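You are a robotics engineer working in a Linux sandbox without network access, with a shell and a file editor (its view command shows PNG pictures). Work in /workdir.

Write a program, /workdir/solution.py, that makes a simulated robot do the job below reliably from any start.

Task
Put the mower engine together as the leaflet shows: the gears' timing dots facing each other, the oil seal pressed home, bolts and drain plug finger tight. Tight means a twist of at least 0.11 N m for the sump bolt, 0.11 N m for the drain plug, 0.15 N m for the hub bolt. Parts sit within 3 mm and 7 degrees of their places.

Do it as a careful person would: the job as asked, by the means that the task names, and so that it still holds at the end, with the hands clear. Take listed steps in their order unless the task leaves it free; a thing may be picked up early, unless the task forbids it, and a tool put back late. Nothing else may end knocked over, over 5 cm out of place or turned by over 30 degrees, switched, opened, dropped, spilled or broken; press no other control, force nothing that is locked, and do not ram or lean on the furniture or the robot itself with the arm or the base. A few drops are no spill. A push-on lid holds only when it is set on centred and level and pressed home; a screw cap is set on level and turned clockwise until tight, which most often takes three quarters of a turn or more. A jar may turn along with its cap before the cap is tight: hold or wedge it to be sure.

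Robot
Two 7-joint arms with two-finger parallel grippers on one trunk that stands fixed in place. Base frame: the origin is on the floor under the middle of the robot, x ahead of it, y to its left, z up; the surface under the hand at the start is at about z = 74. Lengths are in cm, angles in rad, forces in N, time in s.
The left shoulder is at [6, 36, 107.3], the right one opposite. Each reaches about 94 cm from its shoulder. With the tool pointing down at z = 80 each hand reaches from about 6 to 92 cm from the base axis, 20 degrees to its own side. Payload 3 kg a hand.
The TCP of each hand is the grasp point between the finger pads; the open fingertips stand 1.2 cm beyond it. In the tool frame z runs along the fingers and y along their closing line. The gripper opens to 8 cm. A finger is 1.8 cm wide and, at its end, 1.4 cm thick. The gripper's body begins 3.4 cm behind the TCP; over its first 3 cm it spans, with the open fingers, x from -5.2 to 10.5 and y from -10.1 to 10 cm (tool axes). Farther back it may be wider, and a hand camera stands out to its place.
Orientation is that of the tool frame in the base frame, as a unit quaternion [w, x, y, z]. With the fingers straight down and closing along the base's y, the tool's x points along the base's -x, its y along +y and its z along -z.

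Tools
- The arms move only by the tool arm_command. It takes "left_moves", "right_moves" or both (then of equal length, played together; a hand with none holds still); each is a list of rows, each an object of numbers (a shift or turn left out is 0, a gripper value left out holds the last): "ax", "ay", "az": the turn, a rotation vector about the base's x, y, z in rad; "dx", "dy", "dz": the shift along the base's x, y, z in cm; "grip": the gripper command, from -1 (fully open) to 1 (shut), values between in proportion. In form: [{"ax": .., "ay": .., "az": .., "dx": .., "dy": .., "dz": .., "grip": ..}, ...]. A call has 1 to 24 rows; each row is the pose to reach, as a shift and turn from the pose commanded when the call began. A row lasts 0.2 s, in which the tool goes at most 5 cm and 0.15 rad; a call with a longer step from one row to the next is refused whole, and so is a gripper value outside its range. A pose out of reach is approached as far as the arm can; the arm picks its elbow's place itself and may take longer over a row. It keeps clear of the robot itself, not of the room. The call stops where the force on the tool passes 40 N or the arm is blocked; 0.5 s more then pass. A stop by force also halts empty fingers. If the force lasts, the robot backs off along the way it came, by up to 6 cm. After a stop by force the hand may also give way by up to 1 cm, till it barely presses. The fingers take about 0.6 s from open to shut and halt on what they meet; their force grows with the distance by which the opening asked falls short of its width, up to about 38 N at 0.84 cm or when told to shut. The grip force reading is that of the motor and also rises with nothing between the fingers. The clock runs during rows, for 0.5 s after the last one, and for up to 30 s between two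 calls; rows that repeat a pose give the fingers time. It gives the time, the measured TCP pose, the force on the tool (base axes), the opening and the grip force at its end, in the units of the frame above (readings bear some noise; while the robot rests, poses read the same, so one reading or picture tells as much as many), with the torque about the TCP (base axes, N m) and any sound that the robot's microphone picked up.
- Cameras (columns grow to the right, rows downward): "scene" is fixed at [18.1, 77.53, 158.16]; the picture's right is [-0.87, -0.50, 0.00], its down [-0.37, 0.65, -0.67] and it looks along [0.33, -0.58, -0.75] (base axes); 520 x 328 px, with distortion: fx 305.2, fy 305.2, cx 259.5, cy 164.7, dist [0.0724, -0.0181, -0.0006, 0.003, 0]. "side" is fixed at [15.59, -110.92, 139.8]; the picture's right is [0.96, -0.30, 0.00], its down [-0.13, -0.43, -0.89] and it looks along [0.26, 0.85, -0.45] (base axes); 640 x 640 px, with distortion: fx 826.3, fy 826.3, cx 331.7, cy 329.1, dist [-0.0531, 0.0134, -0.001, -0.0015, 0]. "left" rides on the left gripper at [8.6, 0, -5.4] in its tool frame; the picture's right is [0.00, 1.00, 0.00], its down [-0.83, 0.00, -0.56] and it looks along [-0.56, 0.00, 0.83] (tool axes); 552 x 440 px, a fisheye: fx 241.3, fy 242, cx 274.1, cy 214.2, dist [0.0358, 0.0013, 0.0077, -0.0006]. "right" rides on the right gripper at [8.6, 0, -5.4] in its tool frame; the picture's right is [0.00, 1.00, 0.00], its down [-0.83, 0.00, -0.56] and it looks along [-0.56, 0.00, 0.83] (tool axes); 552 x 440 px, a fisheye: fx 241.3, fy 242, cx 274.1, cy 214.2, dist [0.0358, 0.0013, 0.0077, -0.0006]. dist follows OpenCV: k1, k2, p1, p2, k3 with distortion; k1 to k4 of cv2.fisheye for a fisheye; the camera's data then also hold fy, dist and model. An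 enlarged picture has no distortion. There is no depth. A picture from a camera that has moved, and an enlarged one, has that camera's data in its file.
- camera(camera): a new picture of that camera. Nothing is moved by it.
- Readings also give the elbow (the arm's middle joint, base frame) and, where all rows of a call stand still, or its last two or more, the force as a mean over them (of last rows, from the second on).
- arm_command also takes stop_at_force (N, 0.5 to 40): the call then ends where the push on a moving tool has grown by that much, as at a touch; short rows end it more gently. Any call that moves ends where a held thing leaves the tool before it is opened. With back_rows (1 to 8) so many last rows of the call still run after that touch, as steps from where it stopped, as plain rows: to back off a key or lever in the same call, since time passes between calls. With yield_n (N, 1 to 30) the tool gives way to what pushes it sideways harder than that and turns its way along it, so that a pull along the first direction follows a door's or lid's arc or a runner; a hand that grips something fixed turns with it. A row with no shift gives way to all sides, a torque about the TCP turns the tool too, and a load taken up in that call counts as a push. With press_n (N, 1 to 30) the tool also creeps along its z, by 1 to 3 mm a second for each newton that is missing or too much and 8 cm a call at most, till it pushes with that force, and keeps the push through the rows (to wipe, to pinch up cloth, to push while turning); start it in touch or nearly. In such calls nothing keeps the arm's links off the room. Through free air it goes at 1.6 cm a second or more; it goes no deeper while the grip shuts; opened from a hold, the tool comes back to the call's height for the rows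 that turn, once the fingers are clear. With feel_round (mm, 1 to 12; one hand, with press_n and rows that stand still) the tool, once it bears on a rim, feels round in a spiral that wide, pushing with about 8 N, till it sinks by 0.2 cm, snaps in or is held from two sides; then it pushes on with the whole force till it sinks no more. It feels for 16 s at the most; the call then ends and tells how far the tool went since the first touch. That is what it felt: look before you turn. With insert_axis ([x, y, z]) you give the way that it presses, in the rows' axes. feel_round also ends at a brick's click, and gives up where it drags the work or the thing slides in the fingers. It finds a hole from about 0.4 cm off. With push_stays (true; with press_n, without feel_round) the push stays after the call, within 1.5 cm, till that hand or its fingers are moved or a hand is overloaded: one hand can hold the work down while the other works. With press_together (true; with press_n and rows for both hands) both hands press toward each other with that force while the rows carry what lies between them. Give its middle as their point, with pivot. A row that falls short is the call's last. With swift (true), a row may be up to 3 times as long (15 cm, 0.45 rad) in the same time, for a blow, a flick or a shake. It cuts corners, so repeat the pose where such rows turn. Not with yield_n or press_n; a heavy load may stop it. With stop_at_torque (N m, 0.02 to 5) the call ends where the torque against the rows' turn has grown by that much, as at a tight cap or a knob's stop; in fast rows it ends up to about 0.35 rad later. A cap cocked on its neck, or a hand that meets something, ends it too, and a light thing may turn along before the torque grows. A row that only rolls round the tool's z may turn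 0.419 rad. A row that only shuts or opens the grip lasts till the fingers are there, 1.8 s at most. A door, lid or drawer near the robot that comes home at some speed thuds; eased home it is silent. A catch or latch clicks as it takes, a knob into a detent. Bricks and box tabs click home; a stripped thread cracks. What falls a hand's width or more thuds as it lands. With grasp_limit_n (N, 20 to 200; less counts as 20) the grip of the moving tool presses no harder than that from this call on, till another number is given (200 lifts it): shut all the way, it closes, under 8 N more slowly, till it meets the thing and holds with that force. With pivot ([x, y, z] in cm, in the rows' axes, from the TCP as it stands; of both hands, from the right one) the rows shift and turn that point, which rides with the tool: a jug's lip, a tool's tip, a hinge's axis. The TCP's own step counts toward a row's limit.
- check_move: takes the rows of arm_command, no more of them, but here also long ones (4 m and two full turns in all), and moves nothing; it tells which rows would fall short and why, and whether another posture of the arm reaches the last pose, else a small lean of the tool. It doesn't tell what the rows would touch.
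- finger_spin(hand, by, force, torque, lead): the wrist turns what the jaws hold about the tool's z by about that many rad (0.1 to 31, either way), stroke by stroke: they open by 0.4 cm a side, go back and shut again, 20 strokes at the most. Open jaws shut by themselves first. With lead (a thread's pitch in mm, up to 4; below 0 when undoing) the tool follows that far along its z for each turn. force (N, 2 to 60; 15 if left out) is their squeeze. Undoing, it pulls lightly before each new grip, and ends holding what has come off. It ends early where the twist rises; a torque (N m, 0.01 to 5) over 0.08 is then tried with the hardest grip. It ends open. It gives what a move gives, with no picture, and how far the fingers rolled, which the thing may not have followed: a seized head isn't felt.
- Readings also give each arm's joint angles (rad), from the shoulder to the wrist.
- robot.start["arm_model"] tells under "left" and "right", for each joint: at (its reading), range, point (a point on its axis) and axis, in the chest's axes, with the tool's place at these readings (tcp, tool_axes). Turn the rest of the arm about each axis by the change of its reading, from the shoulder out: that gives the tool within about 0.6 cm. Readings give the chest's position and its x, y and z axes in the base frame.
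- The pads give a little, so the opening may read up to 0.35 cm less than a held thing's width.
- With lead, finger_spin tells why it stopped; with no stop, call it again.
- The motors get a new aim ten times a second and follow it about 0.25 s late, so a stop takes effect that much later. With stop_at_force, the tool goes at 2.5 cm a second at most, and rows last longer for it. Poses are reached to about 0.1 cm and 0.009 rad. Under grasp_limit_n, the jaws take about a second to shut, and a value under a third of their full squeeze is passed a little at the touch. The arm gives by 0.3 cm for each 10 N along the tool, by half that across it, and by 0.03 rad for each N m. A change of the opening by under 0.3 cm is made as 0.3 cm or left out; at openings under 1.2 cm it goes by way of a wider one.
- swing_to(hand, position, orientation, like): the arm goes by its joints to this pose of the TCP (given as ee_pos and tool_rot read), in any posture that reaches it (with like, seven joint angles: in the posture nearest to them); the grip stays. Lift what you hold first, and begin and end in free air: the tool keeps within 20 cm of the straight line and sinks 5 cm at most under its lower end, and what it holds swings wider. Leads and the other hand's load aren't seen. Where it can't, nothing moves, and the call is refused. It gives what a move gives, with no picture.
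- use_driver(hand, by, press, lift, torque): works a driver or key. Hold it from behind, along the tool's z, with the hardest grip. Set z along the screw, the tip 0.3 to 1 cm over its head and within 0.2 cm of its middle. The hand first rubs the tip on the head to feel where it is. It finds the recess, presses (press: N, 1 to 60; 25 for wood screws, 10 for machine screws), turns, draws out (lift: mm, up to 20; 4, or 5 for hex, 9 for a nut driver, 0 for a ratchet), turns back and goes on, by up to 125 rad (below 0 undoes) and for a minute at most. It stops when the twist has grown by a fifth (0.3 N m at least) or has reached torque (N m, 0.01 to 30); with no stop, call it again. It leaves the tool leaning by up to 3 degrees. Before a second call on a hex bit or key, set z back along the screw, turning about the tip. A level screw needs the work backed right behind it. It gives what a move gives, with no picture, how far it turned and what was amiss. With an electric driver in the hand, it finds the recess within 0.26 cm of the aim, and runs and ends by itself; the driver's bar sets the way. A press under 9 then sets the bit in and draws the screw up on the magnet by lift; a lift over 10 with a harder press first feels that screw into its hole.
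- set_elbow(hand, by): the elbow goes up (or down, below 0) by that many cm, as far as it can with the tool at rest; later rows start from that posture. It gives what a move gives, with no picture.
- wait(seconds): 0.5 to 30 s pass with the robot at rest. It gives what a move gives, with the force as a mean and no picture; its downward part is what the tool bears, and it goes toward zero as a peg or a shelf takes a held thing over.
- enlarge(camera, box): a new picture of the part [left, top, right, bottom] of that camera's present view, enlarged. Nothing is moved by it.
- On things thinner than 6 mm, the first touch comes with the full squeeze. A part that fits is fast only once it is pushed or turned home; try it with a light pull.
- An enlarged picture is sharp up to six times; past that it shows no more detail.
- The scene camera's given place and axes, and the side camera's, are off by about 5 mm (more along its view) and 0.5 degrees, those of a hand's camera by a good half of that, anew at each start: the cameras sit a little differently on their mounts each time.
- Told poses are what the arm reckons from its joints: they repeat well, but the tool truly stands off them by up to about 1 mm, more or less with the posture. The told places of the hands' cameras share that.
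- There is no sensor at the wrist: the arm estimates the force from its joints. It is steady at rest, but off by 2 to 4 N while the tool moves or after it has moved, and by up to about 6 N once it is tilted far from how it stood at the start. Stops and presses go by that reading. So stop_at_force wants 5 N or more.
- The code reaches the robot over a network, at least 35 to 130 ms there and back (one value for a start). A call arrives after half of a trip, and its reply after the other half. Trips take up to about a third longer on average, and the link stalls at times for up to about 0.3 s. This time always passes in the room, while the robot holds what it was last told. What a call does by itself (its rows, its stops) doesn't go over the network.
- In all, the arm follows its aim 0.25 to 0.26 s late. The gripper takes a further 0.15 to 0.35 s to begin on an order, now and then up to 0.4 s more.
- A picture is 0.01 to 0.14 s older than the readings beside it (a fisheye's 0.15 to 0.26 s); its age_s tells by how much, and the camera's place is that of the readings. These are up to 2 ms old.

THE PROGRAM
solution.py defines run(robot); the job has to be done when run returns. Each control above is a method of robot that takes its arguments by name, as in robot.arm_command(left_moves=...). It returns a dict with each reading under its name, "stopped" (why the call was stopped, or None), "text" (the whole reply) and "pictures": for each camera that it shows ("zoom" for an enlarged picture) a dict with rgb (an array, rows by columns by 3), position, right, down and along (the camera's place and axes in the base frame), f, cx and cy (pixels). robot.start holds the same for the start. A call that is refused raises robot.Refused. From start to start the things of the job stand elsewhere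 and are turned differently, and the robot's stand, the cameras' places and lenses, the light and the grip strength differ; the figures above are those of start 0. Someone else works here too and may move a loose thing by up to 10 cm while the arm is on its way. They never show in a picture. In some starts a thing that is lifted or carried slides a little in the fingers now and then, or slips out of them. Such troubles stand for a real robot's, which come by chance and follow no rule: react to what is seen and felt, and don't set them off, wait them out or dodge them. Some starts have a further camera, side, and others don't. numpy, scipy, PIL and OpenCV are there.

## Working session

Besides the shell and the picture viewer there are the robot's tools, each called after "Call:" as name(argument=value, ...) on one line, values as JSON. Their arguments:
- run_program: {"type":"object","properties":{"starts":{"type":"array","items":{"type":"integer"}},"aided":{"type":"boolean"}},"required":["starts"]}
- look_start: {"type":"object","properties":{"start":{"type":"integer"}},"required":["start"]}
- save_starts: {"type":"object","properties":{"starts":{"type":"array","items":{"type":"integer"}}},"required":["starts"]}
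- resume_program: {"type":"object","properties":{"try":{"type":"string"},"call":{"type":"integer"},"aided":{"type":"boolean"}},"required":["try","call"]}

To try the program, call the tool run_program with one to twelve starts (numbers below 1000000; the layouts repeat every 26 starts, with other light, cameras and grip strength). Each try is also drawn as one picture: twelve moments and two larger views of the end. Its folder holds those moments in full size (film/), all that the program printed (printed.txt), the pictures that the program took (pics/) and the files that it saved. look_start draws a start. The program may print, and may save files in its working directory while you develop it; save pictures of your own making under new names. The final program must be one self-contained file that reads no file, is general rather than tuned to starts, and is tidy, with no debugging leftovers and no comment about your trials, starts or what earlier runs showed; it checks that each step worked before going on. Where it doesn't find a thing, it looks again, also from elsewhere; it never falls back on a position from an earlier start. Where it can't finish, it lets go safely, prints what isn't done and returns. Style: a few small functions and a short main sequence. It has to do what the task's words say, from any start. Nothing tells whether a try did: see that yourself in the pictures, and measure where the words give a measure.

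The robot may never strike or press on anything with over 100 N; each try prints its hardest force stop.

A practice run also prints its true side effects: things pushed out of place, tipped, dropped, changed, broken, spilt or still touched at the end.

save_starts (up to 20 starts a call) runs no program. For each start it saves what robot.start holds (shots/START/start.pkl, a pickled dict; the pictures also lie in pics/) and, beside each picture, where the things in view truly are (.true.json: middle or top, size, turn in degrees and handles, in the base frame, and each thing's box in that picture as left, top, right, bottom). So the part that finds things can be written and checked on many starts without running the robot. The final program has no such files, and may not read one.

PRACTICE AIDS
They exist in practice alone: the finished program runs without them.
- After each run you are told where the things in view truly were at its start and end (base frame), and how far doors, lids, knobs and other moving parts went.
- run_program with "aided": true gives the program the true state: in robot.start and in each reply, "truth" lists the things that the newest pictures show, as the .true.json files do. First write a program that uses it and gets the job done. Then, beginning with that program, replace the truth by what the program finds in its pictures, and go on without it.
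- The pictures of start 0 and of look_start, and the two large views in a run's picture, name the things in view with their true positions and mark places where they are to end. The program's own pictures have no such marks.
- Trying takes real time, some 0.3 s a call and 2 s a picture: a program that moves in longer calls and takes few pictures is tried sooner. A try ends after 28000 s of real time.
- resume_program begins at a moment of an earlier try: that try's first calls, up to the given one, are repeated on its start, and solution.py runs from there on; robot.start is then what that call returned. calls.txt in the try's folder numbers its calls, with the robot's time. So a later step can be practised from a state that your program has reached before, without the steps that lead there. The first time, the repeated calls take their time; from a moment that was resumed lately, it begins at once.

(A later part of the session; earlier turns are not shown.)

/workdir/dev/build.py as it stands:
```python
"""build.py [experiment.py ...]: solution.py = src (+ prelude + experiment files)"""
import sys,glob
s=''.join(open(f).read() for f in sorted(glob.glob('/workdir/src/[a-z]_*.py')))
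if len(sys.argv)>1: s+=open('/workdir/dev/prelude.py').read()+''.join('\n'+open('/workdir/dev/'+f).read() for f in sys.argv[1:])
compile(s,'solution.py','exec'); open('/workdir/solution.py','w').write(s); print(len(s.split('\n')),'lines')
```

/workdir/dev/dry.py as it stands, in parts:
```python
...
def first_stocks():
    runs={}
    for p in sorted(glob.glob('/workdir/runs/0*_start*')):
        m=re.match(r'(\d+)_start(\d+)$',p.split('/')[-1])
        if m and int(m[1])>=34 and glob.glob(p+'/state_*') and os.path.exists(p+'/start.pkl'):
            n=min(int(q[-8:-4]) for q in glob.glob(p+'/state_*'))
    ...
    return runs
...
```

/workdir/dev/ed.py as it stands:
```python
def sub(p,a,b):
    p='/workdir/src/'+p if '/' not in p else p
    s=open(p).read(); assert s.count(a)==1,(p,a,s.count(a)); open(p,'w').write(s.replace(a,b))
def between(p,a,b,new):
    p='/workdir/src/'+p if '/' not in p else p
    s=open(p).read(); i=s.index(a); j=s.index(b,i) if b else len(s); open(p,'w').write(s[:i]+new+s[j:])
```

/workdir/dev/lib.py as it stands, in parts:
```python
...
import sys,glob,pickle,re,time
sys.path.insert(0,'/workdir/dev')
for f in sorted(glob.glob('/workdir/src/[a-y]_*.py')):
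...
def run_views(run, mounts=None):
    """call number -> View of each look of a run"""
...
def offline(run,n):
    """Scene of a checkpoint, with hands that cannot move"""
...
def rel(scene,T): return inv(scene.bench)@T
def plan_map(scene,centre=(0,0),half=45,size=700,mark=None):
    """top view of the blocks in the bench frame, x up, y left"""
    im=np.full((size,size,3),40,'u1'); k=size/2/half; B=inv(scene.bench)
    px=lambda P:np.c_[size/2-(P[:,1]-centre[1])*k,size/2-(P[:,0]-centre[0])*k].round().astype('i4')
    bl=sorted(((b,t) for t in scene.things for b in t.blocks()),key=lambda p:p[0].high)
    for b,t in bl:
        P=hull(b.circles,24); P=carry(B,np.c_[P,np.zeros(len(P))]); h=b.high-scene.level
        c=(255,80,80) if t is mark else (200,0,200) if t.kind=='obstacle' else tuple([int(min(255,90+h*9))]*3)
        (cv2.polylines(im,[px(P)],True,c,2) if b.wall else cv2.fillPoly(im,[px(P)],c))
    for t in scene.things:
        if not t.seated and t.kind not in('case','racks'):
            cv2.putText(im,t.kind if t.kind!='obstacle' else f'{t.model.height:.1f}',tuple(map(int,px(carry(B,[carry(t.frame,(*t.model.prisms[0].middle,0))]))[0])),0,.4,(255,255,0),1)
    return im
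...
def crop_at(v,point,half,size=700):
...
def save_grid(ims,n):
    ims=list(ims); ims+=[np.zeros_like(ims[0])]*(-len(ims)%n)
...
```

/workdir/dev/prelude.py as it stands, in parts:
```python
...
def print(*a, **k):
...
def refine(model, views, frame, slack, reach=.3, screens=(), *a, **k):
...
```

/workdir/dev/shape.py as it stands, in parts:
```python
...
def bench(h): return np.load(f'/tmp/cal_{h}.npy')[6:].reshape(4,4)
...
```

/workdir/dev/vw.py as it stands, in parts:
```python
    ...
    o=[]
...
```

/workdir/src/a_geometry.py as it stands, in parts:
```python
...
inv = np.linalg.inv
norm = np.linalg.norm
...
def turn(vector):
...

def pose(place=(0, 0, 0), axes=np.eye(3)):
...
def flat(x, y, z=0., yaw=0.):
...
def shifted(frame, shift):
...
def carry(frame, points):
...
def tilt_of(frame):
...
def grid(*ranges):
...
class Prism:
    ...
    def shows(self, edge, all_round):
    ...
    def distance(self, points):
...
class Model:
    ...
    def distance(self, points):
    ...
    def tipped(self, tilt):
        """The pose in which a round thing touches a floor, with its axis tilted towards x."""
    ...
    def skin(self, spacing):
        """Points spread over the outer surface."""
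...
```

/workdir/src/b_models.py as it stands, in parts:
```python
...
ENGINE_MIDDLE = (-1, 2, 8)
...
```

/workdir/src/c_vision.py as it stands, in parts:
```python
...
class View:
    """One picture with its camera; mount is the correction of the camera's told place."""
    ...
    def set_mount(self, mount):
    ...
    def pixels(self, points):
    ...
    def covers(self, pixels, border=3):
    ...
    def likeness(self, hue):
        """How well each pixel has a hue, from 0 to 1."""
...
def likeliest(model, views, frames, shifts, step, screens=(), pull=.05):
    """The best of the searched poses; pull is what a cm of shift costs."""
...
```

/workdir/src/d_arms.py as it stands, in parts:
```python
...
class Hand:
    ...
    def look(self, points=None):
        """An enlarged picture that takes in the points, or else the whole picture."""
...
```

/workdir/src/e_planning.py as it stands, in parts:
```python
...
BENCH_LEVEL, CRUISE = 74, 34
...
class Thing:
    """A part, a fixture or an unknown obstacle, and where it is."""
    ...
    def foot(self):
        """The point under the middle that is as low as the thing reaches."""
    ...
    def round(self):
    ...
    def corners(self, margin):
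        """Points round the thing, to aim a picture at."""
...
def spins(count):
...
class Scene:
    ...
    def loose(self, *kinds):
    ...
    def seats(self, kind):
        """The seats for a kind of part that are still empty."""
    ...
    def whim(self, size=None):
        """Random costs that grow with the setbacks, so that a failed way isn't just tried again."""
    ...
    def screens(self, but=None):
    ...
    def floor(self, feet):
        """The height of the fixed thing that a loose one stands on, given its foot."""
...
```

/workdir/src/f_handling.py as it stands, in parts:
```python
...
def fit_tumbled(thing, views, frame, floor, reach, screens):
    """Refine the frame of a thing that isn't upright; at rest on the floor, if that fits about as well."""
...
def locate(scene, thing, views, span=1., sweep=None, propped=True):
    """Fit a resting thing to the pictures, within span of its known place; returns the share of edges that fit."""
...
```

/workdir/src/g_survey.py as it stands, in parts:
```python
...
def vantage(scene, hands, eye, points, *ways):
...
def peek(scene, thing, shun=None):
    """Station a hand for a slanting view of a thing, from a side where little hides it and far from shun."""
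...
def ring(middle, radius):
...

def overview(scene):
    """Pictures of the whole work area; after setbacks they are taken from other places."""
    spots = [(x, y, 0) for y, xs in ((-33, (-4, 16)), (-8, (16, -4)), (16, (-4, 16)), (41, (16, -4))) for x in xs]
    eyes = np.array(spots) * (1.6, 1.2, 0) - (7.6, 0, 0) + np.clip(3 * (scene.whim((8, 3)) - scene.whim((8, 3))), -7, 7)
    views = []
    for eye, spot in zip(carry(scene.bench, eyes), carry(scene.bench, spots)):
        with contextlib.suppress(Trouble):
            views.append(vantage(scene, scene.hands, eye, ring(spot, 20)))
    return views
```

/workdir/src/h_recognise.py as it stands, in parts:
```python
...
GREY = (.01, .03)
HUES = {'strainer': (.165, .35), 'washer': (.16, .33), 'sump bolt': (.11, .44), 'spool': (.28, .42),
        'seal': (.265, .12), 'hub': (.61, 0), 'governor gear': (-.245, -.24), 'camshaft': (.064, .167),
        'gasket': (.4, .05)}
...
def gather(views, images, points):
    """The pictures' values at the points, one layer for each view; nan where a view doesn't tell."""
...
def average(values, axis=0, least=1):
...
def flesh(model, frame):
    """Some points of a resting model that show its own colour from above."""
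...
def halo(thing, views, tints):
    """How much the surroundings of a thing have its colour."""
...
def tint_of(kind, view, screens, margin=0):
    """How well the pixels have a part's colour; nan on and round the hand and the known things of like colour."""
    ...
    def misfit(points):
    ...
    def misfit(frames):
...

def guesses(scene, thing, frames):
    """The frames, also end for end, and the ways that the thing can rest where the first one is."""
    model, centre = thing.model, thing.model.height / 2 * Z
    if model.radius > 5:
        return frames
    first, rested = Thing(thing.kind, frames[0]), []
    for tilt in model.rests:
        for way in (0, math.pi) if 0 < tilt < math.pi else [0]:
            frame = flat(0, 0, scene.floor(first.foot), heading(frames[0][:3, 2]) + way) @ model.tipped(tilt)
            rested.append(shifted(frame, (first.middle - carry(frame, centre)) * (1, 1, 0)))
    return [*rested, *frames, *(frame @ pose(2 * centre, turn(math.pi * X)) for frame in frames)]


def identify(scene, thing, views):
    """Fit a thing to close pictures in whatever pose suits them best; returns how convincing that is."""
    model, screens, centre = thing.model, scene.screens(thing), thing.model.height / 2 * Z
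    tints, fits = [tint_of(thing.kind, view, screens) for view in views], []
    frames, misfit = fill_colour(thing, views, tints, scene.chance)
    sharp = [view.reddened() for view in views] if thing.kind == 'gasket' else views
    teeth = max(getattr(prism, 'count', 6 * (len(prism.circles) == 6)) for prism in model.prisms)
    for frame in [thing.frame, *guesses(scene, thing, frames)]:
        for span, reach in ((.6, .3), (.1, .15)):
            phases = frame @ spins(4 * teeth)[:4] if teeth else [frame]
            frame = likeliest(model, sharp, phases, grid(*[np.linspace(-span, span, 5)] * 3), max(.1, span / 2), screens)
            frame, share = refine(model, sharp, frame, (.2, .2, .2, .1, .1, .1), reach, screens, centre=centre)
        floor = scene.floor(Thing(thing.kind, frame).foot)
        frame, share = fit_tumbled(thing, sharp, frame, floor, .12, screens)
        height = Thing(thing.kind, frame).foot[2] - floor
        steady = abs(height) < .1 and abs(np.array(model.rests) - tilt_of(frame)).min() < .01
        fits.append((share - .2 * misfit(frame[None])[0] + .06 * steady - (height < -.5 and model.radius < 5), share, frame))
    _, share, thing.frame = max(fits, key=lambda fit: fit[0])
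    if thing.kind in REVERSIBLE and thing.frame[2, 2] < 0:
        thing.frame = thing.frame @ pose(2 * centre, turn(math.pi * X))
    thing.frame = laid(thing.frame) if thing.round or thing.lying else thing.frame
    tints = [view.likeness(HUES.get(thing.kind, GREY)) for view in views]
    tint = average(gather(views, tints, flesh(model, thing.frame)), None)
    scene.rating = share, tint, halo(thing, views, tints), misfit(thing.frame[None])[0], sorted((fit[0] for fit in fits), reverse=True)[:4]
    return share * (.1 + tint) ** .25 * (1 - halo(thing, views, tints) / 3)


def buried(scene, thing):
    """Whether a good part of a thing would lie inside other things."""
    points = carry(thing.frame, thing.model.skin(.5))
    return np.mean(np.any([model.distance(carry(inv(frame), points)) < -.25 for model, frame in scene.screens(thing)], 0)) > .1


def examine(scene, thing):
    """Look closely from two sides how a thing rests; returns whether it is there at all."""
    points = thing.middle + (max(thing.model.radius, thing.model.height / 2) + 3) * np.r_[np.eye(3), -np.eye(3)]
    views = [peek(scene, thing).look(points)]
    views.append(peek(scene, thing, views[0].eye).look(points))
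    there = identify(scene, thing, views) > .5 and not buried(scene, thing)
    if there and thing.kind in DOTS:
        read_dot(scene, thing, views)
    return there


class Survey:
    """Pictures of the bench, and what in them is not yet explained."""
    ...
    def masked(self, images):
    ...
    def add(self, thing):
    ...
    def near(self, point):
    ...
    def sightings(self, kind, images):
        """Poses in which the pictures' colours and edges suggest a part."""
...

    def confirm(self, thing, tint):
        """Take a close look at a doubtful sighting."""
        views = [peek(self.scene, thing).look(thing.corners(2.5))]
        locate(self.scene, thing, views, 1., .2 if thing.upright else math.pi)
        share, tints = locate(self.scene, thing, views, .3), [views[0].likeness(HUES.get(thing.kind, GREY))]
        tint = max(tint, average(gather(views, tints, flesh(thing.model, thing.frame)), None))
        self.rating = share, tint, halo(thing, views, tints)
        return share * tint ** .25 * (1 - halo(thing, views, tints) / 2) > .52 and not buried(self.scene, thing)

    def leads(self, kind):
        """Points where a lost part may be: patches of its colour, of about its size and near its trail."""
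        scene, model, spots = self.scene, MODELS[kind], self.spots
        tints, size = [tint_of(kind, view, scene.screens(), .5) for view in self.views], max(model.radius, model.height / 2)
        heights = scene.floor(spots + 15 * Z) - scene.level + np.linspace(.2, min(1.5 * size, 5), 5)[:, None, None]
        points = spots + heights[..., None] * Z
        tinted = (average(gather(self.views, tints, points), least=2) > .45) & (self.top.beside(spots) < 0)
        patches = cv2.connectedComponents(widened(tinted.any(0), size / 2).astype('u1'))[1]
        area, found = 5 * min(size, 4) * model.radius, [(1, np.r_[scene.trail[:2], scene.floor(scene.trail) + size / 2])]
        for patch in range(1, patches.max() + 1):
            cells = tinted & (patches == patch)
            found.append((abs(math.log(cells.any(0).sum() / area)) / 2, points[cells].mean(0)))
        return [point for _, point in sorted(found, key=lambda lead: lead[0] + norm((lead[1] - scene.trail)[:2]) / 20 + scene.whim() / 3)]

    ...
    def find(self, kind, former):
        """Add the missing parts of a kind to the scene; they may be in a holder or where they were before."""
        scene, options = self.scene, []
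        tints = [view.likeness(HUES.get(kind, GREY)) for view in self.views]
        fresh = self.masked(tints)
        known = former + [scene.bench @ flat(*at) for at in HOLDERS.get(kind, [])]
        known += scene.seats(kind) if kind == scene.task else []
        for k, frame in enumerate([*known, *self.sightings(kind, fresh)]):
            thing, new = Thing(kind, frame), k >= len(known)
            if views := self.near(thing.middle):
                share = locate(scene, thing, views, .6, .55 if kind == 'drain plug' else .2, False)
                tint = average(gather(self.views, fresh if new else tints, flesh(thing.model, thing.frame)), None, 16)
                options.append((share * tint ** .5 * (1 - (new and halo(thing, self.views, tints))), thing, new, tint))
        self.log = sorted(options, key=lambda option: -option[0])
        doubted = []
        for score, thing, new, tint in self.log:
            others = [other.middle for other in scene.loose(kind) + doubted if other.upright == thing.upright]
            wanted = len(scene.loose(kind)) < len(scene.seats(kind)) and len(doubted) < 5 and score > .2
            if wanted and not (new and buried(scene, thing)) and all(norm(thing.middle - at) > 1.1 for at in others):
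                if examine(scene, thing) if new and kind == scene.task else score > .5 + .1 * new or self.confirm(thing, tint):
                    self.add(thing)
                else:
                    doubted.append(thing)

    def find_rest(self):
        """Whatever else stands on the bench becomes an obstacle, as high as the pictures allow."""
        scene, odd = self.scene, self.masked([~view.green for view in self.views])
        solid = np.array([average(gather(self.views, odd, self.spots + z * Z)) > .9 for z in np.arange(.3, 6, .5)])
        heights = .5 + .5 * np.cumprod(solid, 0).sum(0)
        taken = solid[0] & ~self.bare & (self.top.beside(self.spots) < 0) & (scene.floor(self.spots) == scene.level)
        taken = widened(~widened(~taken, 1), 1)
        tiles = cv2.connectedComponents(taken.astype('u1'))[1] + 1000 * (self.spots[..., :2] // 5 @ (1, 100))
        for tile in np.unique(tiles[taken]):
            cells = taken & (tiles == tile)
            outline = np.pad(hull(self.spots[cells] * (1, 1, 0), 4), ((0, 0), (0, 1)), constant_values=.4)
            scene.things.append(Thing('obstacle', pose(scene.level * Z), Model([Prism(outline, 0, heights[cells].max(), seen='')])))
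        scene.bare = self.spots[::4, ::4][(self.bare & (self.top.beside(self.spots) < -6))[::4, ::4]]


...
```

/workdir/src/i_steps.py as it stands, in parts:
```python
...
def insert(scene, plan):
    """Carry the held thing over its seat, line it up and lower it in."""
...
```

View /tmp/m.png

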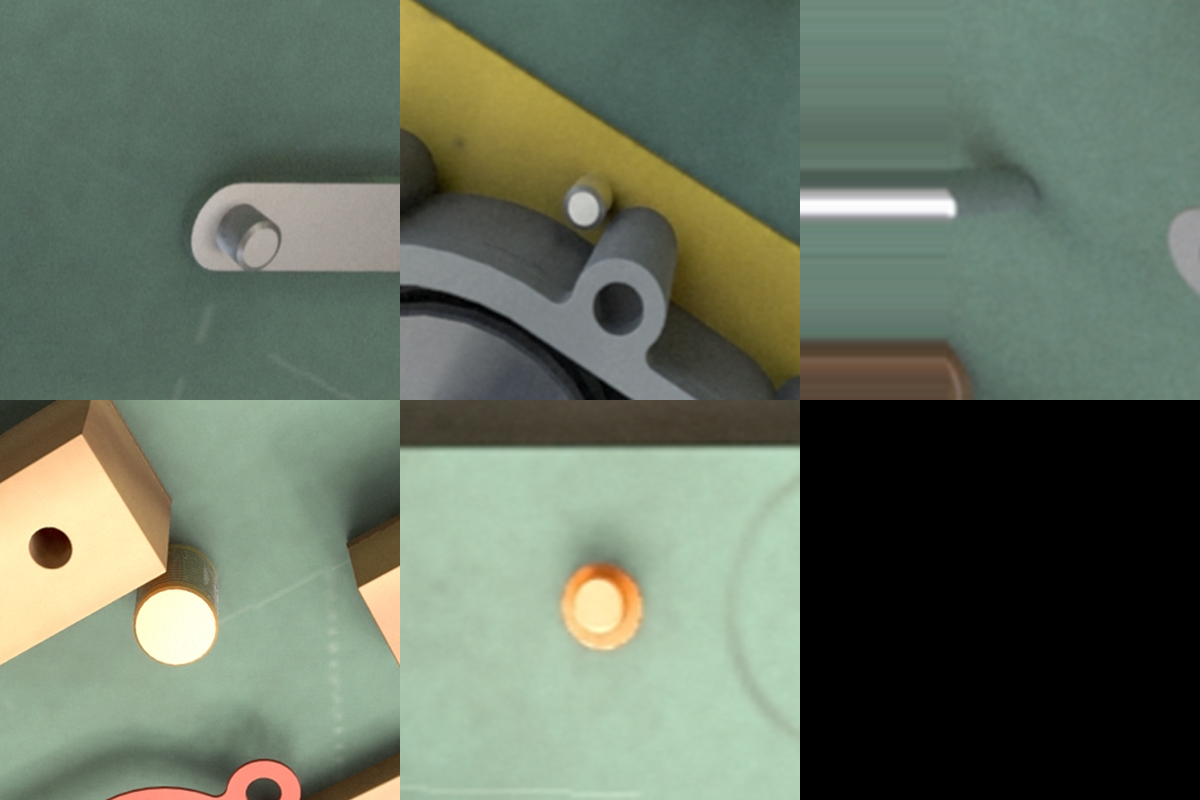

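```bash
cd /workdir; cat > dev/t13.py <<'EOF'
from dry import *
import lib
runs=first_stocks(); s=int(sys.argv[1]); kinds=sys.argv[2].split(',')
run,n=runs[s]; old=offline(run,n); scene=offline(run,n); V=run_views(run); vs=[v for c,v in V.items() if c<=n and 'model' not in v.lens][:16]
for v in vs: v.set_mount(old.hands[v.hand=='right'].mount)
scene.things=[t for t in scene.things if t.kind not in ('obstacle','strainer','spool','dowel')]
sv=Survey(scene,vs); Survey.confirm=lambda *a:False
for kind in kinds:
    k=len(scene.things); hid=sv.hidden; sv.find(kind,[]); scene.things=scene.things[:k]; sv.hidden=hid
    for score,t,new,tint in sv.log[:7]:
        views=sv.near(t.middle); tints=[v.likeness(HUES.get(kind,GREY)) for v in vs]
        print(s,kind,rel(scene,pose(t.middle))[:3,3].round(1),'L'*(not t.upright),f'score {score:.2f} tint {tint:.2f} halo {halo(t,vs,tints):.2f} views',[round(float(shows(scene,t,v) or -1),2) for v in views])
EOF
(dev/r dev/t13.py 3 strainer,spool > /tmp/a.txt 2>&1 & dev/r dev/t13.py 7 dowel > /tmp/b.txt 2>&1; dev/r dev/t13.py 4 dowel >> /tmp/b.txt 2>&1; wait); cat /tmp/a.txt /tmp/b.txt
```

```text
3 strainer [-16.   16.    1.5]  score 0.64 tint 0.95 halo 0.03 views [0.93]
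3 strainer [ -2.5 -20.2   1.7]  score 0.51 tint 0.88 halo 0.20 views [0.98, 1.0, 0.58, 0.91, 0.89]
3 strainer [-16.5  16.1   1.5]  score 0.35 tint 0.73 halo 0.04 views [0.58]
3 strainer [ 5.7 60.5  1.4]  score 0.32 tint 0.35 halo 0.04 views [0.76, 0.88]
3 strainer [ -3.  -19.9   1.2] L score 0.32 tint 0.81 halo 0.38 views [0.88, 0.88, 0.85, 0.76, 0.46]
3 strainer [-16.2  16.6   1. ] L score 0.32 tint 0.58 halo 0.05 views [0.58]
3 strainer [-16.1  15.2   1. ] L score 0.32 tint 0.54 halo 0.05 views [0.57]
3 spool [-16.2  15.9   0.7]  score 0.64 tint 0.54 halo 0.01 views [1.0]
3 spool [-16.6  15.9   0.7]  score 0.37 tint 0.68 halo 0.01 views [0.65]
3 spool [-16.3  16.2   0.7]  score 0.35 tint 0.62 halo 0.01 views [0.64]
3 spool [-16.2  15.8   0.8] L score 0.31 tint 0.32 halo 0.04 views [0.81]
3 spool [-16.1  15.8   0.8] L score 0.29 tint 0.35 halo 0.03 views [0.72]
3 spool [-16.1  15.8   0.8] L score 0.28 tint 0.35 halo 0.03 views [0.69]
3 spool [ -2.4 -20.1   0.8]  score 0.26 tint 0.60 halo 0.18 views [0.6, 0.64, 0.58, 0.73, 0.54]
7 dowel [-14.2 -14.1   1.2]  score 0.63 tint 0.98 halo 0.02 views [0.89, 0.98, 0.92]
7 dowel [14.5 64.6  0.5] L score 0.43 tint 0.96 halo 0.33 views [0.89]
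7 dowel [14.7 64.6  1.2]  score 0.40 tint 0.98 halo 0.45 views [0.89]
7 dowel [14.7 64.1  1.2]  score 0.28 tint 0.88 halo 0.35 views [0.7]
7 dowel [  3.8 -22.4   0.5] L score 0.26 tint 0.29 halo 0.07 views [0.79, 0.7, 0.79, 0.57]
7 dowel [14.4 66.3  0.5] L score 0.26 tint 0.97 halo 0.44 views [0.66]
7 dowel [  0.  -50.4   1.2]  score 0.24 tint 0.67 halo 0.10 views [0.39]
4 dowel [14.8 64.3  0.5] L score 0.49 tint 0.94 halo 0.27 views [0.89]
4 dowel [-5.8 -8.4  1.9]  score 0.45 tint 0.98 halo 0.28 views [0.58, -1.0, 0.64, 0.95, -1.0, 0.94, 0.98, 0.76, 0.92]
4 dowel [ -9.3 -11.5   1.2]  score 0.43 tint 0.99 halo 0.25 views [0.82, 0.87, 0.68]
4 dowel [14.7 64.5  1.2]  score 0.42 tint 0.97 halo 0.39 views [0.93]
4 dowel [-20.4  40.9   1.2]  score 0.37 tint 0.91 halo 0.39 views [0.86]
4 dowel [-20.4  20.9   0.5] L score 0.36 tint 0.68 halo 0.23 views [0.85]
4 dowel [14.9 65.3  0.5] L score 0.35 tint 0.97 halo 0.35 views [0.8]
```

```bash
cd /workdir; cat > dev/t14.py <<'EOF'
from dry import *
runs=first_stocks(); run,n=runs[7]; old=offline(run,n); scene=offline(run,n); V=run_views(run); vs=[v for c,v in V.items() if c<=n and 'model' not in v.lens][:16]
for v in vs: v.set_mount(old.hands[v.hand=='right'].mount)
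scene.things=[t for t in scene.things if t.kind not in ('obstacle','dowel')]
sv=Survey(scene,vs); t=Thing('dowel',scene.bench@flat(-.3,-6.7,.6)); tints=[v.likeness(GREY) for v in vs]; fresh=sv.masked(tints)
print(locate(scene,t,sv.near(t.middle),.6),rel(scene,t.frame)[:3,3],buried(scene,t))
g=gather(vs,fresh,flesh(t.model,t.frame)); print(np.isfinite(g).sum(1),average(g,1).round(2)); print([round(float(shows(scene,t,v) or -1),2) for v in vs])
print([rel(scene,f)[:3,3].round(1).tolist() for f in sv.sightings('dowel',fresh)])
ims=[]
for v,h in zip(vs,sv.hidden):
    if v.covers(v.pixels(t.middle),5):
        w=View({**v.lens,'rgb':(v.rgb*(1-.35*h[...,None]*np.array([0,1,1]))).astype('u1')},v.mount); ims.append(crop_at(w,t.middle,3.5,260))
save_grid(ims,5)
EOF
dev/r dev/t14.py
```

```text
0.5857003759377066 [-0.262 -6.744  0.593] False
[ 0  0  0 31  0  0  0 30  0  0  0  0  0  0  0  0] [0.   0.   0.   0.99 0.   0.   0.   0.91 0.   0.   0.   0.   0.   0.   0.   0.  ]
[-1.0, -1.0, -1.0, 0.64, -1.0, -1.0, 0.76, 1.0, -1.0, -1.0, 0.93, 0.68, -1.0, -1.0, -1.0, -1.0]
[[14.7, 64.8, 0.0], [-14.4, -14.1, 0.0], [14.4, 63.6, 0.0], [-0.3, -6.9, 0.6], [14.1, 66.3, 0.0], [24.6, -22.5, 0.0], [15.6, 63.9, 0.0], [0.0, -50.4, 0.0], [-2.4, -50.4, 0.0], [17.4, -50.4, 0.0], [14.3, 63.4, 0.5], [15.6, 66.7, 0.5], [14.3, 68.1, 0.5], [13.4, 66.8, 0.5], [24.8, -21.3, 0.5], [-2.1, -6.5, 1.1], [27.0, -23.7, 0.5], [17.0, 65.3, 0.5], [9.5, -17.1, 0.5], [5.1, -22.5, 0.5]]
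```

```bash
cd /workdir; cat > /tmp/e.py <<'EOF'
import sys; sys.path.insert(0,'/workdir/dev')
from ed import *
H,D,E,I,F,G='src/h_recognise.py','src/d_arms.py','src/e_planning.py','src/i_steps.py','src/f_handling.py','src/g_survey.py'
between(H,'''    def confirm(self, thing, tint):''','''    def leads(self, kind):''','''    def confirm(self, thing, tint):
        """Take a close look at a doubtful sighting."""
        scene = self.scene
        views = [peek(scene, thing).look(thing.corners(2.5))]
        locate(scene, thing, views, 1., .2 if thing.upright else math.pi)
        share, tints = locate(scene, thing, views, .3), [views[0].likeness(HUES.get(thing.kind, GREY))]
        tint = max(tint, average(gather(views, tints, flesh(thing.model, thing.frame)), None))
        self.rating = share, tint, halo(thing, views, [tint_of(thing.kind, views[0], scene.screens(), .3)])
        return share * tint ** .25 * (1 - self.rating[2]) > .52 and not buried(scene, thing)

''')
between(H,'''                options.append((share * tint''','''    def find_rest(self):''','''                score = share * tint ** .5 * (1 - (new and halo(thing, self.views, fresh)))
                stereo = sum((shows(scene, thing, view) or 0) > .7 for view in views) > 1
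                sure = score * (1 - halo(thing, self.views, tints)) > .6 and stereo if new else score > .5
                options.append((score, thing, new, sure, tint))
        self.log = sorted(options, key=lambda option: -option[0])
        doubted = []
        for score, thing, new, sure, tint in self.log:
            others = [other.middle for other in scene.loose(kind) + doubted if other.upright == thing.upright]
            wanted = len(scene.loose(kind)) < len(scene.seats(kind)) and len(doubted) < 5 and score > .2
            if wanted and not (new and buried(scene, thing)) and all(norm(thing.middle - at) > 1.1 for at in others):
                if examine(scene, thing) if new and kind == scene.task else sure or self.confirm(thing, tint):
                    self.add(thing)
                else:
                    doubted.append(thing)

''')
sub(H,'''    scene.rating = share, tint, halo(thing, views, tints), misfit(thing.frame[None])[0], sorted((fit[0] for fit in fits), reverse=True)[:4]
    return share * (.1 + tint) ** .25 * (1 - halo(thing, views, tints) / 3)''','''    scene.rating = share, tint, halo(thing, views, [tint_of(thing.kind, view, screens, .3) for view in views]), misfit(thing.frame[None])[0]
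    return share * (.1 + tint) ** .25 * (1 - scene.rating[2])''')
between(G,'''def overview(scene):''','''    return views''','''def overview(scene):
    """Pictures of the whole work area; after setbacks from other places, and close round the engine too."""
    spots = [(x, y, 0) for y, xs in ((-33, (-4, 16)), (-8, (16, -4)), (16, (-4, 16)), (41, (16, -4))) for x in xs]
    eyes = np.array(spots) * (1.6, 1.2, 0) - (7.6, 0, 0) + np.clip(3 * (scene.whim((8, 3)) - scene.whim((8, 3))), -7, 7)
    ways = [(eye, ring(spot, 20), (0, 15), CRUISE) for eye, spot in zip(carry(scene.bench, eyes), carry(scene.bench, spots))]
    if scene.setbacks:
        middle = carry(scene.bench, ENGINE_MIDDLE)
        ways[4:4] = [(eye, ring(middle - 4 * Z, 12), (0, 15), 27) for eye in ring(middle, 10)[scene.setbacks % 3::3]]
    views = []
    for way in ways:
        with contextlib.suppress(Trouble):
            views.append(vantage(scene, scene.hands, *way))
''')
EOF
python3 /tmp/e.py; sed -i 's/for score,t,new,tint in sv.log/for score,t,new,sure,tint in sv.log/' dev/t13.py; tail -18 src/g_survey.py
(dev/r dev/t13.py 3 strainer,spool > /tmp/a.txt 2>&1 & dev/r dev/t13.py 7 dowel > /tmp/b.txt 2>&1; dev/r dev/t13.py 4 dowel >> /tmp/b.txt 2>&1; wait); cat /tmp/a.txt /tmp/b.txt; dev/tid | awk '{print $1,$2,$3,$4,$5,$6,$7,$8,$9,$10,$11,$12,$13,$14}' | awk '/BAD/ || /score 0.[0-5]/'
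```

```text
        frames.append(frame)
        pictures += views
    return flat(*np.mean(frames, 0)[:3, 3], heading(np.mean(frames, 0)[:3, 0])), pictures


def overview(scene):
    """Pictures of the whole work area; after setbacks from other places, and close round the engine too."""
    spots = [(x, y, 0) for y, xs in ((-33, (-4, 16)), (-8, (16, -4)), (16, (-4, 16)), (41, (16, -4))) for x in xs]
    eyes = np.array(spots) * (1.6, 1.2, 0) - (7.6, 0, 0) + np.clip(3 * (scene.whim((8, 3)) - scene.whim((8, 3))), -7, 7)
    ways = [(eye, ring(spot, 20), (0, 15), CRUISE) for eye, spot in zip(carry(scene.bench, eyes), carry(scene.bench, spots))]
    if scene.setbacks:
        middle = carry(scene.bench, ENGINE_MIDDLE)
        ways[4:4] = [(eye, ring(middle - 4 * Z, 12), (0, 15), 27) for eye in ring(middle, 10)[scene.setbacks % 3::3]]
    views = []
    for way in ways:
        with contextlib.suppress(Trouble):
            views.append(vantage(scene, scene.hands, *way))
    return views
3 strainer [-16.   16.    1.5]  score 0.64 tint 0.95 halo 0.03 views [0.93]
3 strainer [ -2.5 -20.2   1.7]  score 0.61 tint 0.88 halo 0.20 views [0.98, 1.0, 0.58, 0.91, 0.89]
3 strainer [ -3.  -19.9   1.2] L score 0.38 tint 0.81 halo 0.38 views [0.88, 0.88, 0.85, 0.76, 0.46]
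3 strainer [ -2.8 -20.3   1.5]  score 0.38 tint 0.91 halo 0.31 views [0.51, 0.64, 0.9, 0.72, 0.54]
3 strainer [-16.5  16.1   1.5]  score 0.35 tint 0.73 halo 0.04 views [0.58]
3 strainer [ 5.7 60.5  1.4]  score 0.32 tint 0.35 halo 0.04 views [0.76, 0.88]
3 strainer [-16.2  16.6   1. ] L score 0.32 tint 0.58 halo 0.05 views [0.58]
3 spool [-16.2  15.9   0.7]  score 0.64 tint 0.54 halo 0.01 views [1.0]
3 spool [-16.6  15.9   0.7]  score 0.37 tint 0.68 halo 0.01 views [0.65]
3 spool [-16.3  16.2   0.7]  score 0.35 tint 0.62 halo 0.01 views [0.64]
3 spool [-16.2  15.8   0.8] L score 0.31 tint 0.32 halo 0.04 views [0.81]
3 spool [-16.1  15.8   0.8] L score 0.29 tint 0.35 halo 0.03 views [0.72]
3 spool [-16.1  15.8   0.8] L score 0.28 tint 0.35 halo 0.03 views [0.69]
3 spool [ -2.4 -20.1   0.8]  score 0.27 tint 0.60 halo 0.18 views [0.6, 0.64, 0.58, 0.73, 0.54]
7 dowel [-14.2 -14.1   1.2]  score 0.63 tint 0.98 halo 0.02 views [0.89, 0.98, 0.92]
7 dowel [-0.3 -6.8  1.8]  score 0.57 tint 0.95 halo 0.69 views [-1.0, -1.0, -1.0, 0.65, -1.0, -1.0, 0.78, 1.0, 0.91, 0.72]
7 dowel [14.5 64.6  0.5] L score 0.43 tint 0.96 halo 0.33 views [0.89]
7 dowel [14.7 64.6  1.2]  score 0.40 tint 0.98 halo 0.45 views [0.89]
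7 dowel [-0.9 -6.5  1.1] L score 0.37 tint 0.66 halo 0.75 views [-1.0, -1.0, -1.0, 0.64, -1.0, -1.0, -1.0, 0.87, 0.79, -1.0]
7 dowel [ 25.7 -22.8   0.5] L score 0.29 tint 0.24 halo 0.27 views [0.87, 0.94]
7 dowel [14.7 64.1  1.2]  score 0.28 tint 0.88 halo 0.35 views [0.7]
4 dowel [-5.8 -8.4  1.9]  score 0.61 tint 0.98 halo 0.28 views [0.58, -1.0, 0.64, 0.95, -1.0, 0.94, 0.98, 0.76, 0.92]
4 dowel [ -9.3 -11.5   1.2]  score 0.56 tint 0.99 halo 0.25 views [0.82, 0.87, 0.68]
4 dowel [14.8 64.3  0.5] L score 0.49 tint 0.94 halo 0.27 views [0.89]
4 dowel [14.7 64.5  1.2]  score 0.42 tint 0.97 halo 0.39 views [0.93]
4 dowel [-20.4  40.9   1.2]  score 0.37 tint 0.91 halo 0.39 views [0.86]
4 dowel [-20.4  20.9   0.5] L score 0.36 tint 0.68 halo 0.23 views [0.85]
4 dowel [14.9 65.3  0.5] L score 0.35 tint 0.97 halo 0.35 views [0.8]
BAD 1 dowel base 13 score 0.67 share 0.80 tint 0.58 halo 0.08 mis
ok 1 dowel base 27 score 0.37 share 0.43 tint 0.81 halo 0.12 mis
BAD 1 gasket base 0 score 0.38 share 0.49 tint 0.62 halo 0.16 mis
ok 3 washer base 23 score 0.56 share 0.65 tint 0.49 halo 0.03 mis
BAD 3 dowel base 23 score 0.56 share 0.55 tint 0.95 halo 0.00 mis
BAD 4 washer base 7 score 0.20 share 0.37 tint 0.65 halo 0.43 mis
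BAD 4 hub base 18 score 0.26 share 0.28 tint 0.77 halo 0.05 mis
ok 6 crank gear base 23 score 0.51 share 0.68 tint 0.25 halo 0.02
ok 6 governor gear base 26 score 0.54 share 0.60 tint 0.86 halo 0.09
BAD 6 dowel base 18 score 0.58 share 0.60 tint 0.90 halo 0.02 mis
ok 6 seal base 23 score 0.58 share 0.58 tint 0.98 halo 0.02 mis
ok 7 crank gear base 18 score 0.56 share 0.63 tint 0.59 halo 0.02
BAD 7 dowel base 13 score 0.57 share 0.60 tint 0.87 halo 0.04 mis
ok 7 hub base 19 score 0.55 share 0.62 tint 0.64 halo 0.04 mis
ok 8 camshaft base 18 score 0.58 share 0.69 tint 0.68 halo 0.10 mis
```

View /tmp/m.png

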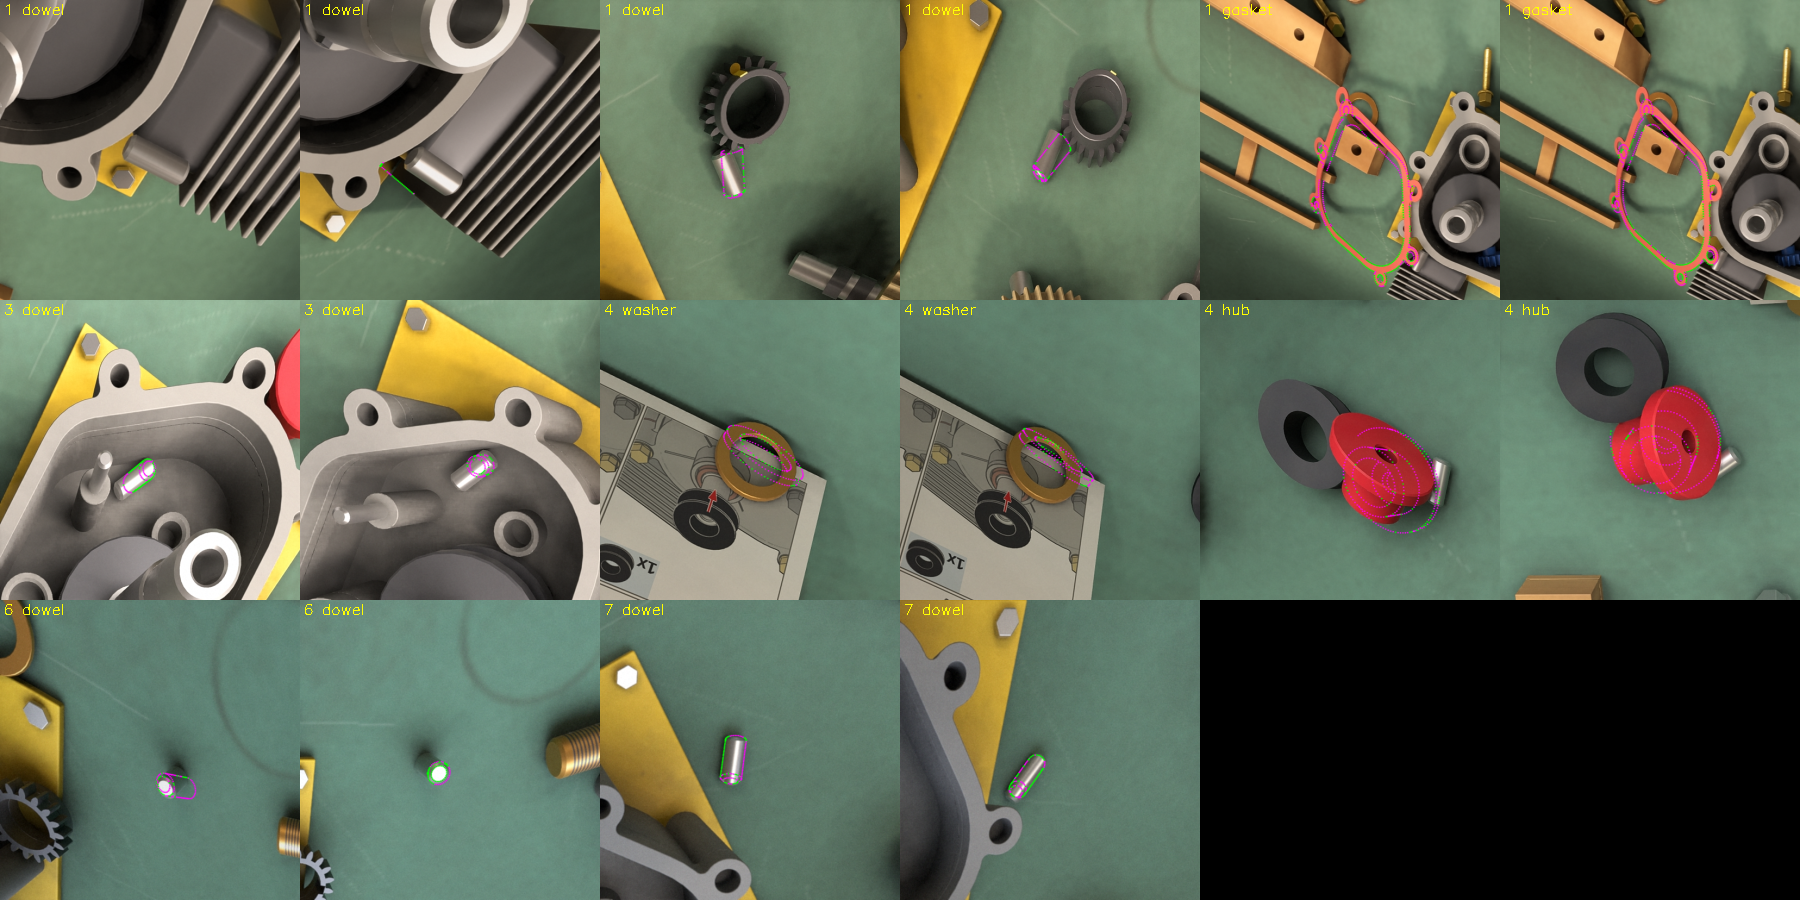

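```bash
cd /workdir; cat > /tmp/e.py <<'EOF'
import sys; sys.path.insert(0,'/workdir/dev')
from ed import *
H='src/h_recognise.py'
between(H,'def guesses(scene, thing, frames):','def identify(','''def guesses(scene, thing, views, frames):
    """The frames, also end for end, and the best fit of each way that the thing can rest near the first one."""
    model, centre = thing.model, thing.model.height / 2 * Z
    if model.radius > 5:
        return frames
    first, rested, shifts = Thing(thing.kind, frames[0]), [], grid(*[np.linspace(-1.2, 1.2, 17)] * 2, [0])
    for tilt in model.rests:
        rest = shifted(model.tipped(tilt), -carry(model.tipped(tilt), centre) * (1, 1, 0))
        turns = flat(*first.middle[:2], scene.floor(first.foot)) @ spins(36 if 0 < tilt < math.pi else 1) @ rest
        rested.append(likeliest(model, views, turns, shifts, .15, scene.screens(thing), .02))
    return [*rested, *frames, *(frame @ pose(2 * centre, turn(math.pi * X)) for frame in frames)]


def clearance(scene, thing):
    """How far points on a thing are from all other things; below 0 where they would lie inside."""
    points = carry(thing.frame, thing.model.skin(.5))
    return np.min([model.distance(carry(inv(frame), points)) for model, frame in scene.screens(thing)], 0)


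def buried(scene, thing):
    return np.mean(clearance(scene, thing) < -.25) > .1


def plausibility(scene, thing):
    """A bonus for a pose of rest on a floor, and a cost for one that sinks in or that nothing props up."""
    height = thing.foot[2] - scene.floor(thing.foot)
    if abs(height) < .1 and abs(np.array(thing.model.rests) - tilt_of(thing.frame)).min() < .01:
        return .06
    return -.15 * (clearance(scene, thing).min() > .4) - (height < -.5 and thing.model.radius < 5)


''')
between(H,'''    for frame in [thing.frame, *guesses''','''    _, share, thing.frame''','''    for frame in [thing.frame, *guesses(scene, thing, sharp, frames)]:
        for span, reach in ((.6, .3), (.1, .15)):
            phases = frame @ spins(4 * teeth)[:4] if teeth else [frame]
            frame = likeliest(model, sharp, phases, grid(*[np.linspace(-span, span, 5)] * 3), max(.1, span / 2), screens)
            thing.frame = frame = refine(model, sharp, frame, (.2, .2, .2, .1, .1, .1), reach, screens, centre=centre)[0]
        thing.frame, share = fit_tumbled(thing, sharp, frame, scene.floor(thing.foot), .12, screens)
        fits.append((share - .2 * misfit(thing.frame[None])[0] + plausibility(scene, thing), share, thing.frame))
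''')
s=open(H).read(); i=s.rindex('def buried(scene, thing):'); j=s.index('def examine(')
open(H,'w').write(s[:i]+s[j:])
EOF
python3 /tmp/e.py; dev/tid | cut -c1-130 | awk '/BAD/ || /score 0.[0-5]/ || /rror/'
```

```text
BAD 1 dowel base 13 score 0.67 share 0.80 tint 0.58 halo 0.08 mis 2.83 bur 1 tilt 67/90 err 4.22 3s
ok  1 dowel base 27 score 0.57 share 0.63 tint 0.98 halo 0.12 mis 1.32 bur 0 tilt 90/90 err 0.13 3s
BAD 1 gasket base 0 score 0.38 share 0.49 tint 0.62 halo 0.16 mis 1.54 bur 0 tilt 27/28 err 4.46 3s
ok  3 washer base 23 score 0.49 share 0.57 tint 0.49 halo 0.03 mis 1.22 bur 0 tilt 0/0 err 0.19 3s
BAD 3 dowel base 23 score 0.56 share 0.55 tint 0.95 halo 0.00 mis 4.47 bur 0 tilt 14/90 err 0.52 2s
BAD 4 washer base 7 score 0.52 share 0.54 tint 0.82 halo 0.03 mis 1.17 bur 1 tilt 0/55 err 1.61 3s
ok  6 crank gear base 23 score 0.51 share 0.68 tint 0.25 halo 0.02 mis 1.10 bur 0 tilt 180/180 err 0.20 4s
ok  6 governor gear base 26 score 0.54 share 0.60 tint 0.86 halo 0.09 mis 0.53 bur 0 tilt 26/27 err 0.17 4s
ok  6 dowel base 18 score 0.56 share 0.57 tint 0.88 halo 0.02 mis 1.04 bur 0 tilt 0/0 err 0.20 2s
ok  6 seal base 23 score 0.58 share 0.58 tint 0.98 halo 0.02 mis 0.91 bur 0 tilt 0/180 err 0.12 2s
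ok  7 crank gear base 18 score 0.56 share 0.63 tint 0.59 halo 0.02 mis 0.40 bur 0 tilt 90/90 err 0.18 4s
ok  7 dowel base 13 score 0.55 share 0.61 tint 0.69 halo 0.04 mis 0.58 bur 0 tilt 90/90 err 0.25 3s
ok  7 sump bolt base 18 score 0.57 share 0.64 tint 1.00 halo 0.13 mis 0.83 bur 0 tilt 83/82 err 0.06 4s
ok  7 hub base 19 score 0.55 share 0.62 tint 0.64 halo 0.04 mis 0.55 bur 0 tilt 118/118 err 0.10 4s
ok  8 camshaft base 18 score 0.58 share 0.69 tint 0.68 halo 0.10 mis 0.32 bur 0 tilt 55/55 err 0.17 6s
```

```bash
cd /workdir; sed -i 's/there = identify(scene, thing, views) > .5 and/there = identify(scene, thing, views) > .47 and/' src/h_recognise.py; python3 dev/build.py soft.py && python3 -c "import solution"; cat > dev/lint.py <<'EOF'
import ast,builtins,sys,symtable
src=open('/workdir/solution.py').read(); top=symtable.symtable(src,'s','exec'); names={s.get_name() for s in top.get_symbols() if s.is_assigned() or s.is_imported() or s.is_namespace()}|set(dir(builtins)); used=set()
def walk(t):
    for s in t.get_symbols():
        if s.is_global() and s.is_referenced():
            used.add(s.get_name())
            if s.get_name() not in names: print('undefined',s.get_name(),'in',t.get_name())
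        elif t.get_type()=='function' and s.is_local() and not s.is_referenced() and not s.get_name().startswith(('_','.')) and not any(s.get_name() in c.get_frees() for c in t.get_children() if c.get_type()=='function'): print('unused',s.get_name(),'in',t.get_name())
    for c in t.get_children(): walk(c)
walk(top); print('unused globals',sorted(n for n in names-set(dir(builtins))-used if not n.startswith('_')))
tree=ast.parse(src); attrs={n.attr for n in ast.walk(tree) if isinstance(n,ast.Attribute)}
print('unused methods',[f.name for c in tree.body if isinstance(c,ast.ClassDef) for f in c.body if isinstance(f,ast.FunctionDef) and f.name not in attrs and not f.name.startswith('_')])
EOF
python3 dev/lint.py; df -h /workdir | tail -1
```

```text
2403 lines
unused spacing in outlines
unused y0 in box
unused y1 in box
unused width in hexagon
unused at in hexagon
unused points in distance
unused points in bare
unused owner in bare
unused lid in skin
unused grown in wall
unused radius in ears
unused high in ears
unused bore in ears
unused opening in fingers
unused steps in fingers
unused margin in outlined
unused frame in outlined
unused self in slopes
unused xx in edge_maps
unused xy in edge_maps
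unused yy in edge_maps
unused across in edge_maps
unused now in misses
unused elbow in balls
unused wrist in balls
unused across in balls
unused thing in put_down
unused tilt in put_down
unused now in righting_tilts
unused kinds in loose
unused self in seats
unused but in screens
unused feet in floor
unused self in releases
unused eyes in fetches
unused spots in room
unused middle in leanings
unused points in station
unused points in peek
unused eye in peek
unused mass in spot_case
unused opening in pad_offset
unused middle in calibrate
unused screens in halo
unused reach in fill_colour
unused frames in misfit
unused points in clearance
unused screens in explain
unused margin in explain
unused point in near
unused odd in find_rest
unused seats in fetch
unused readings in run
unused k in print
unused names in truth
unused readings in restore
unused r in _done
unused r in _stock
unused a in _stock
unused hand in lambda
unused a in lambda
unused scene in lambda
unused a in lambda
unused readings in run
unused globals ['restore', 'wrap']
unused methods []
/dev/vda        252G  4.5G   77G   6% /
```

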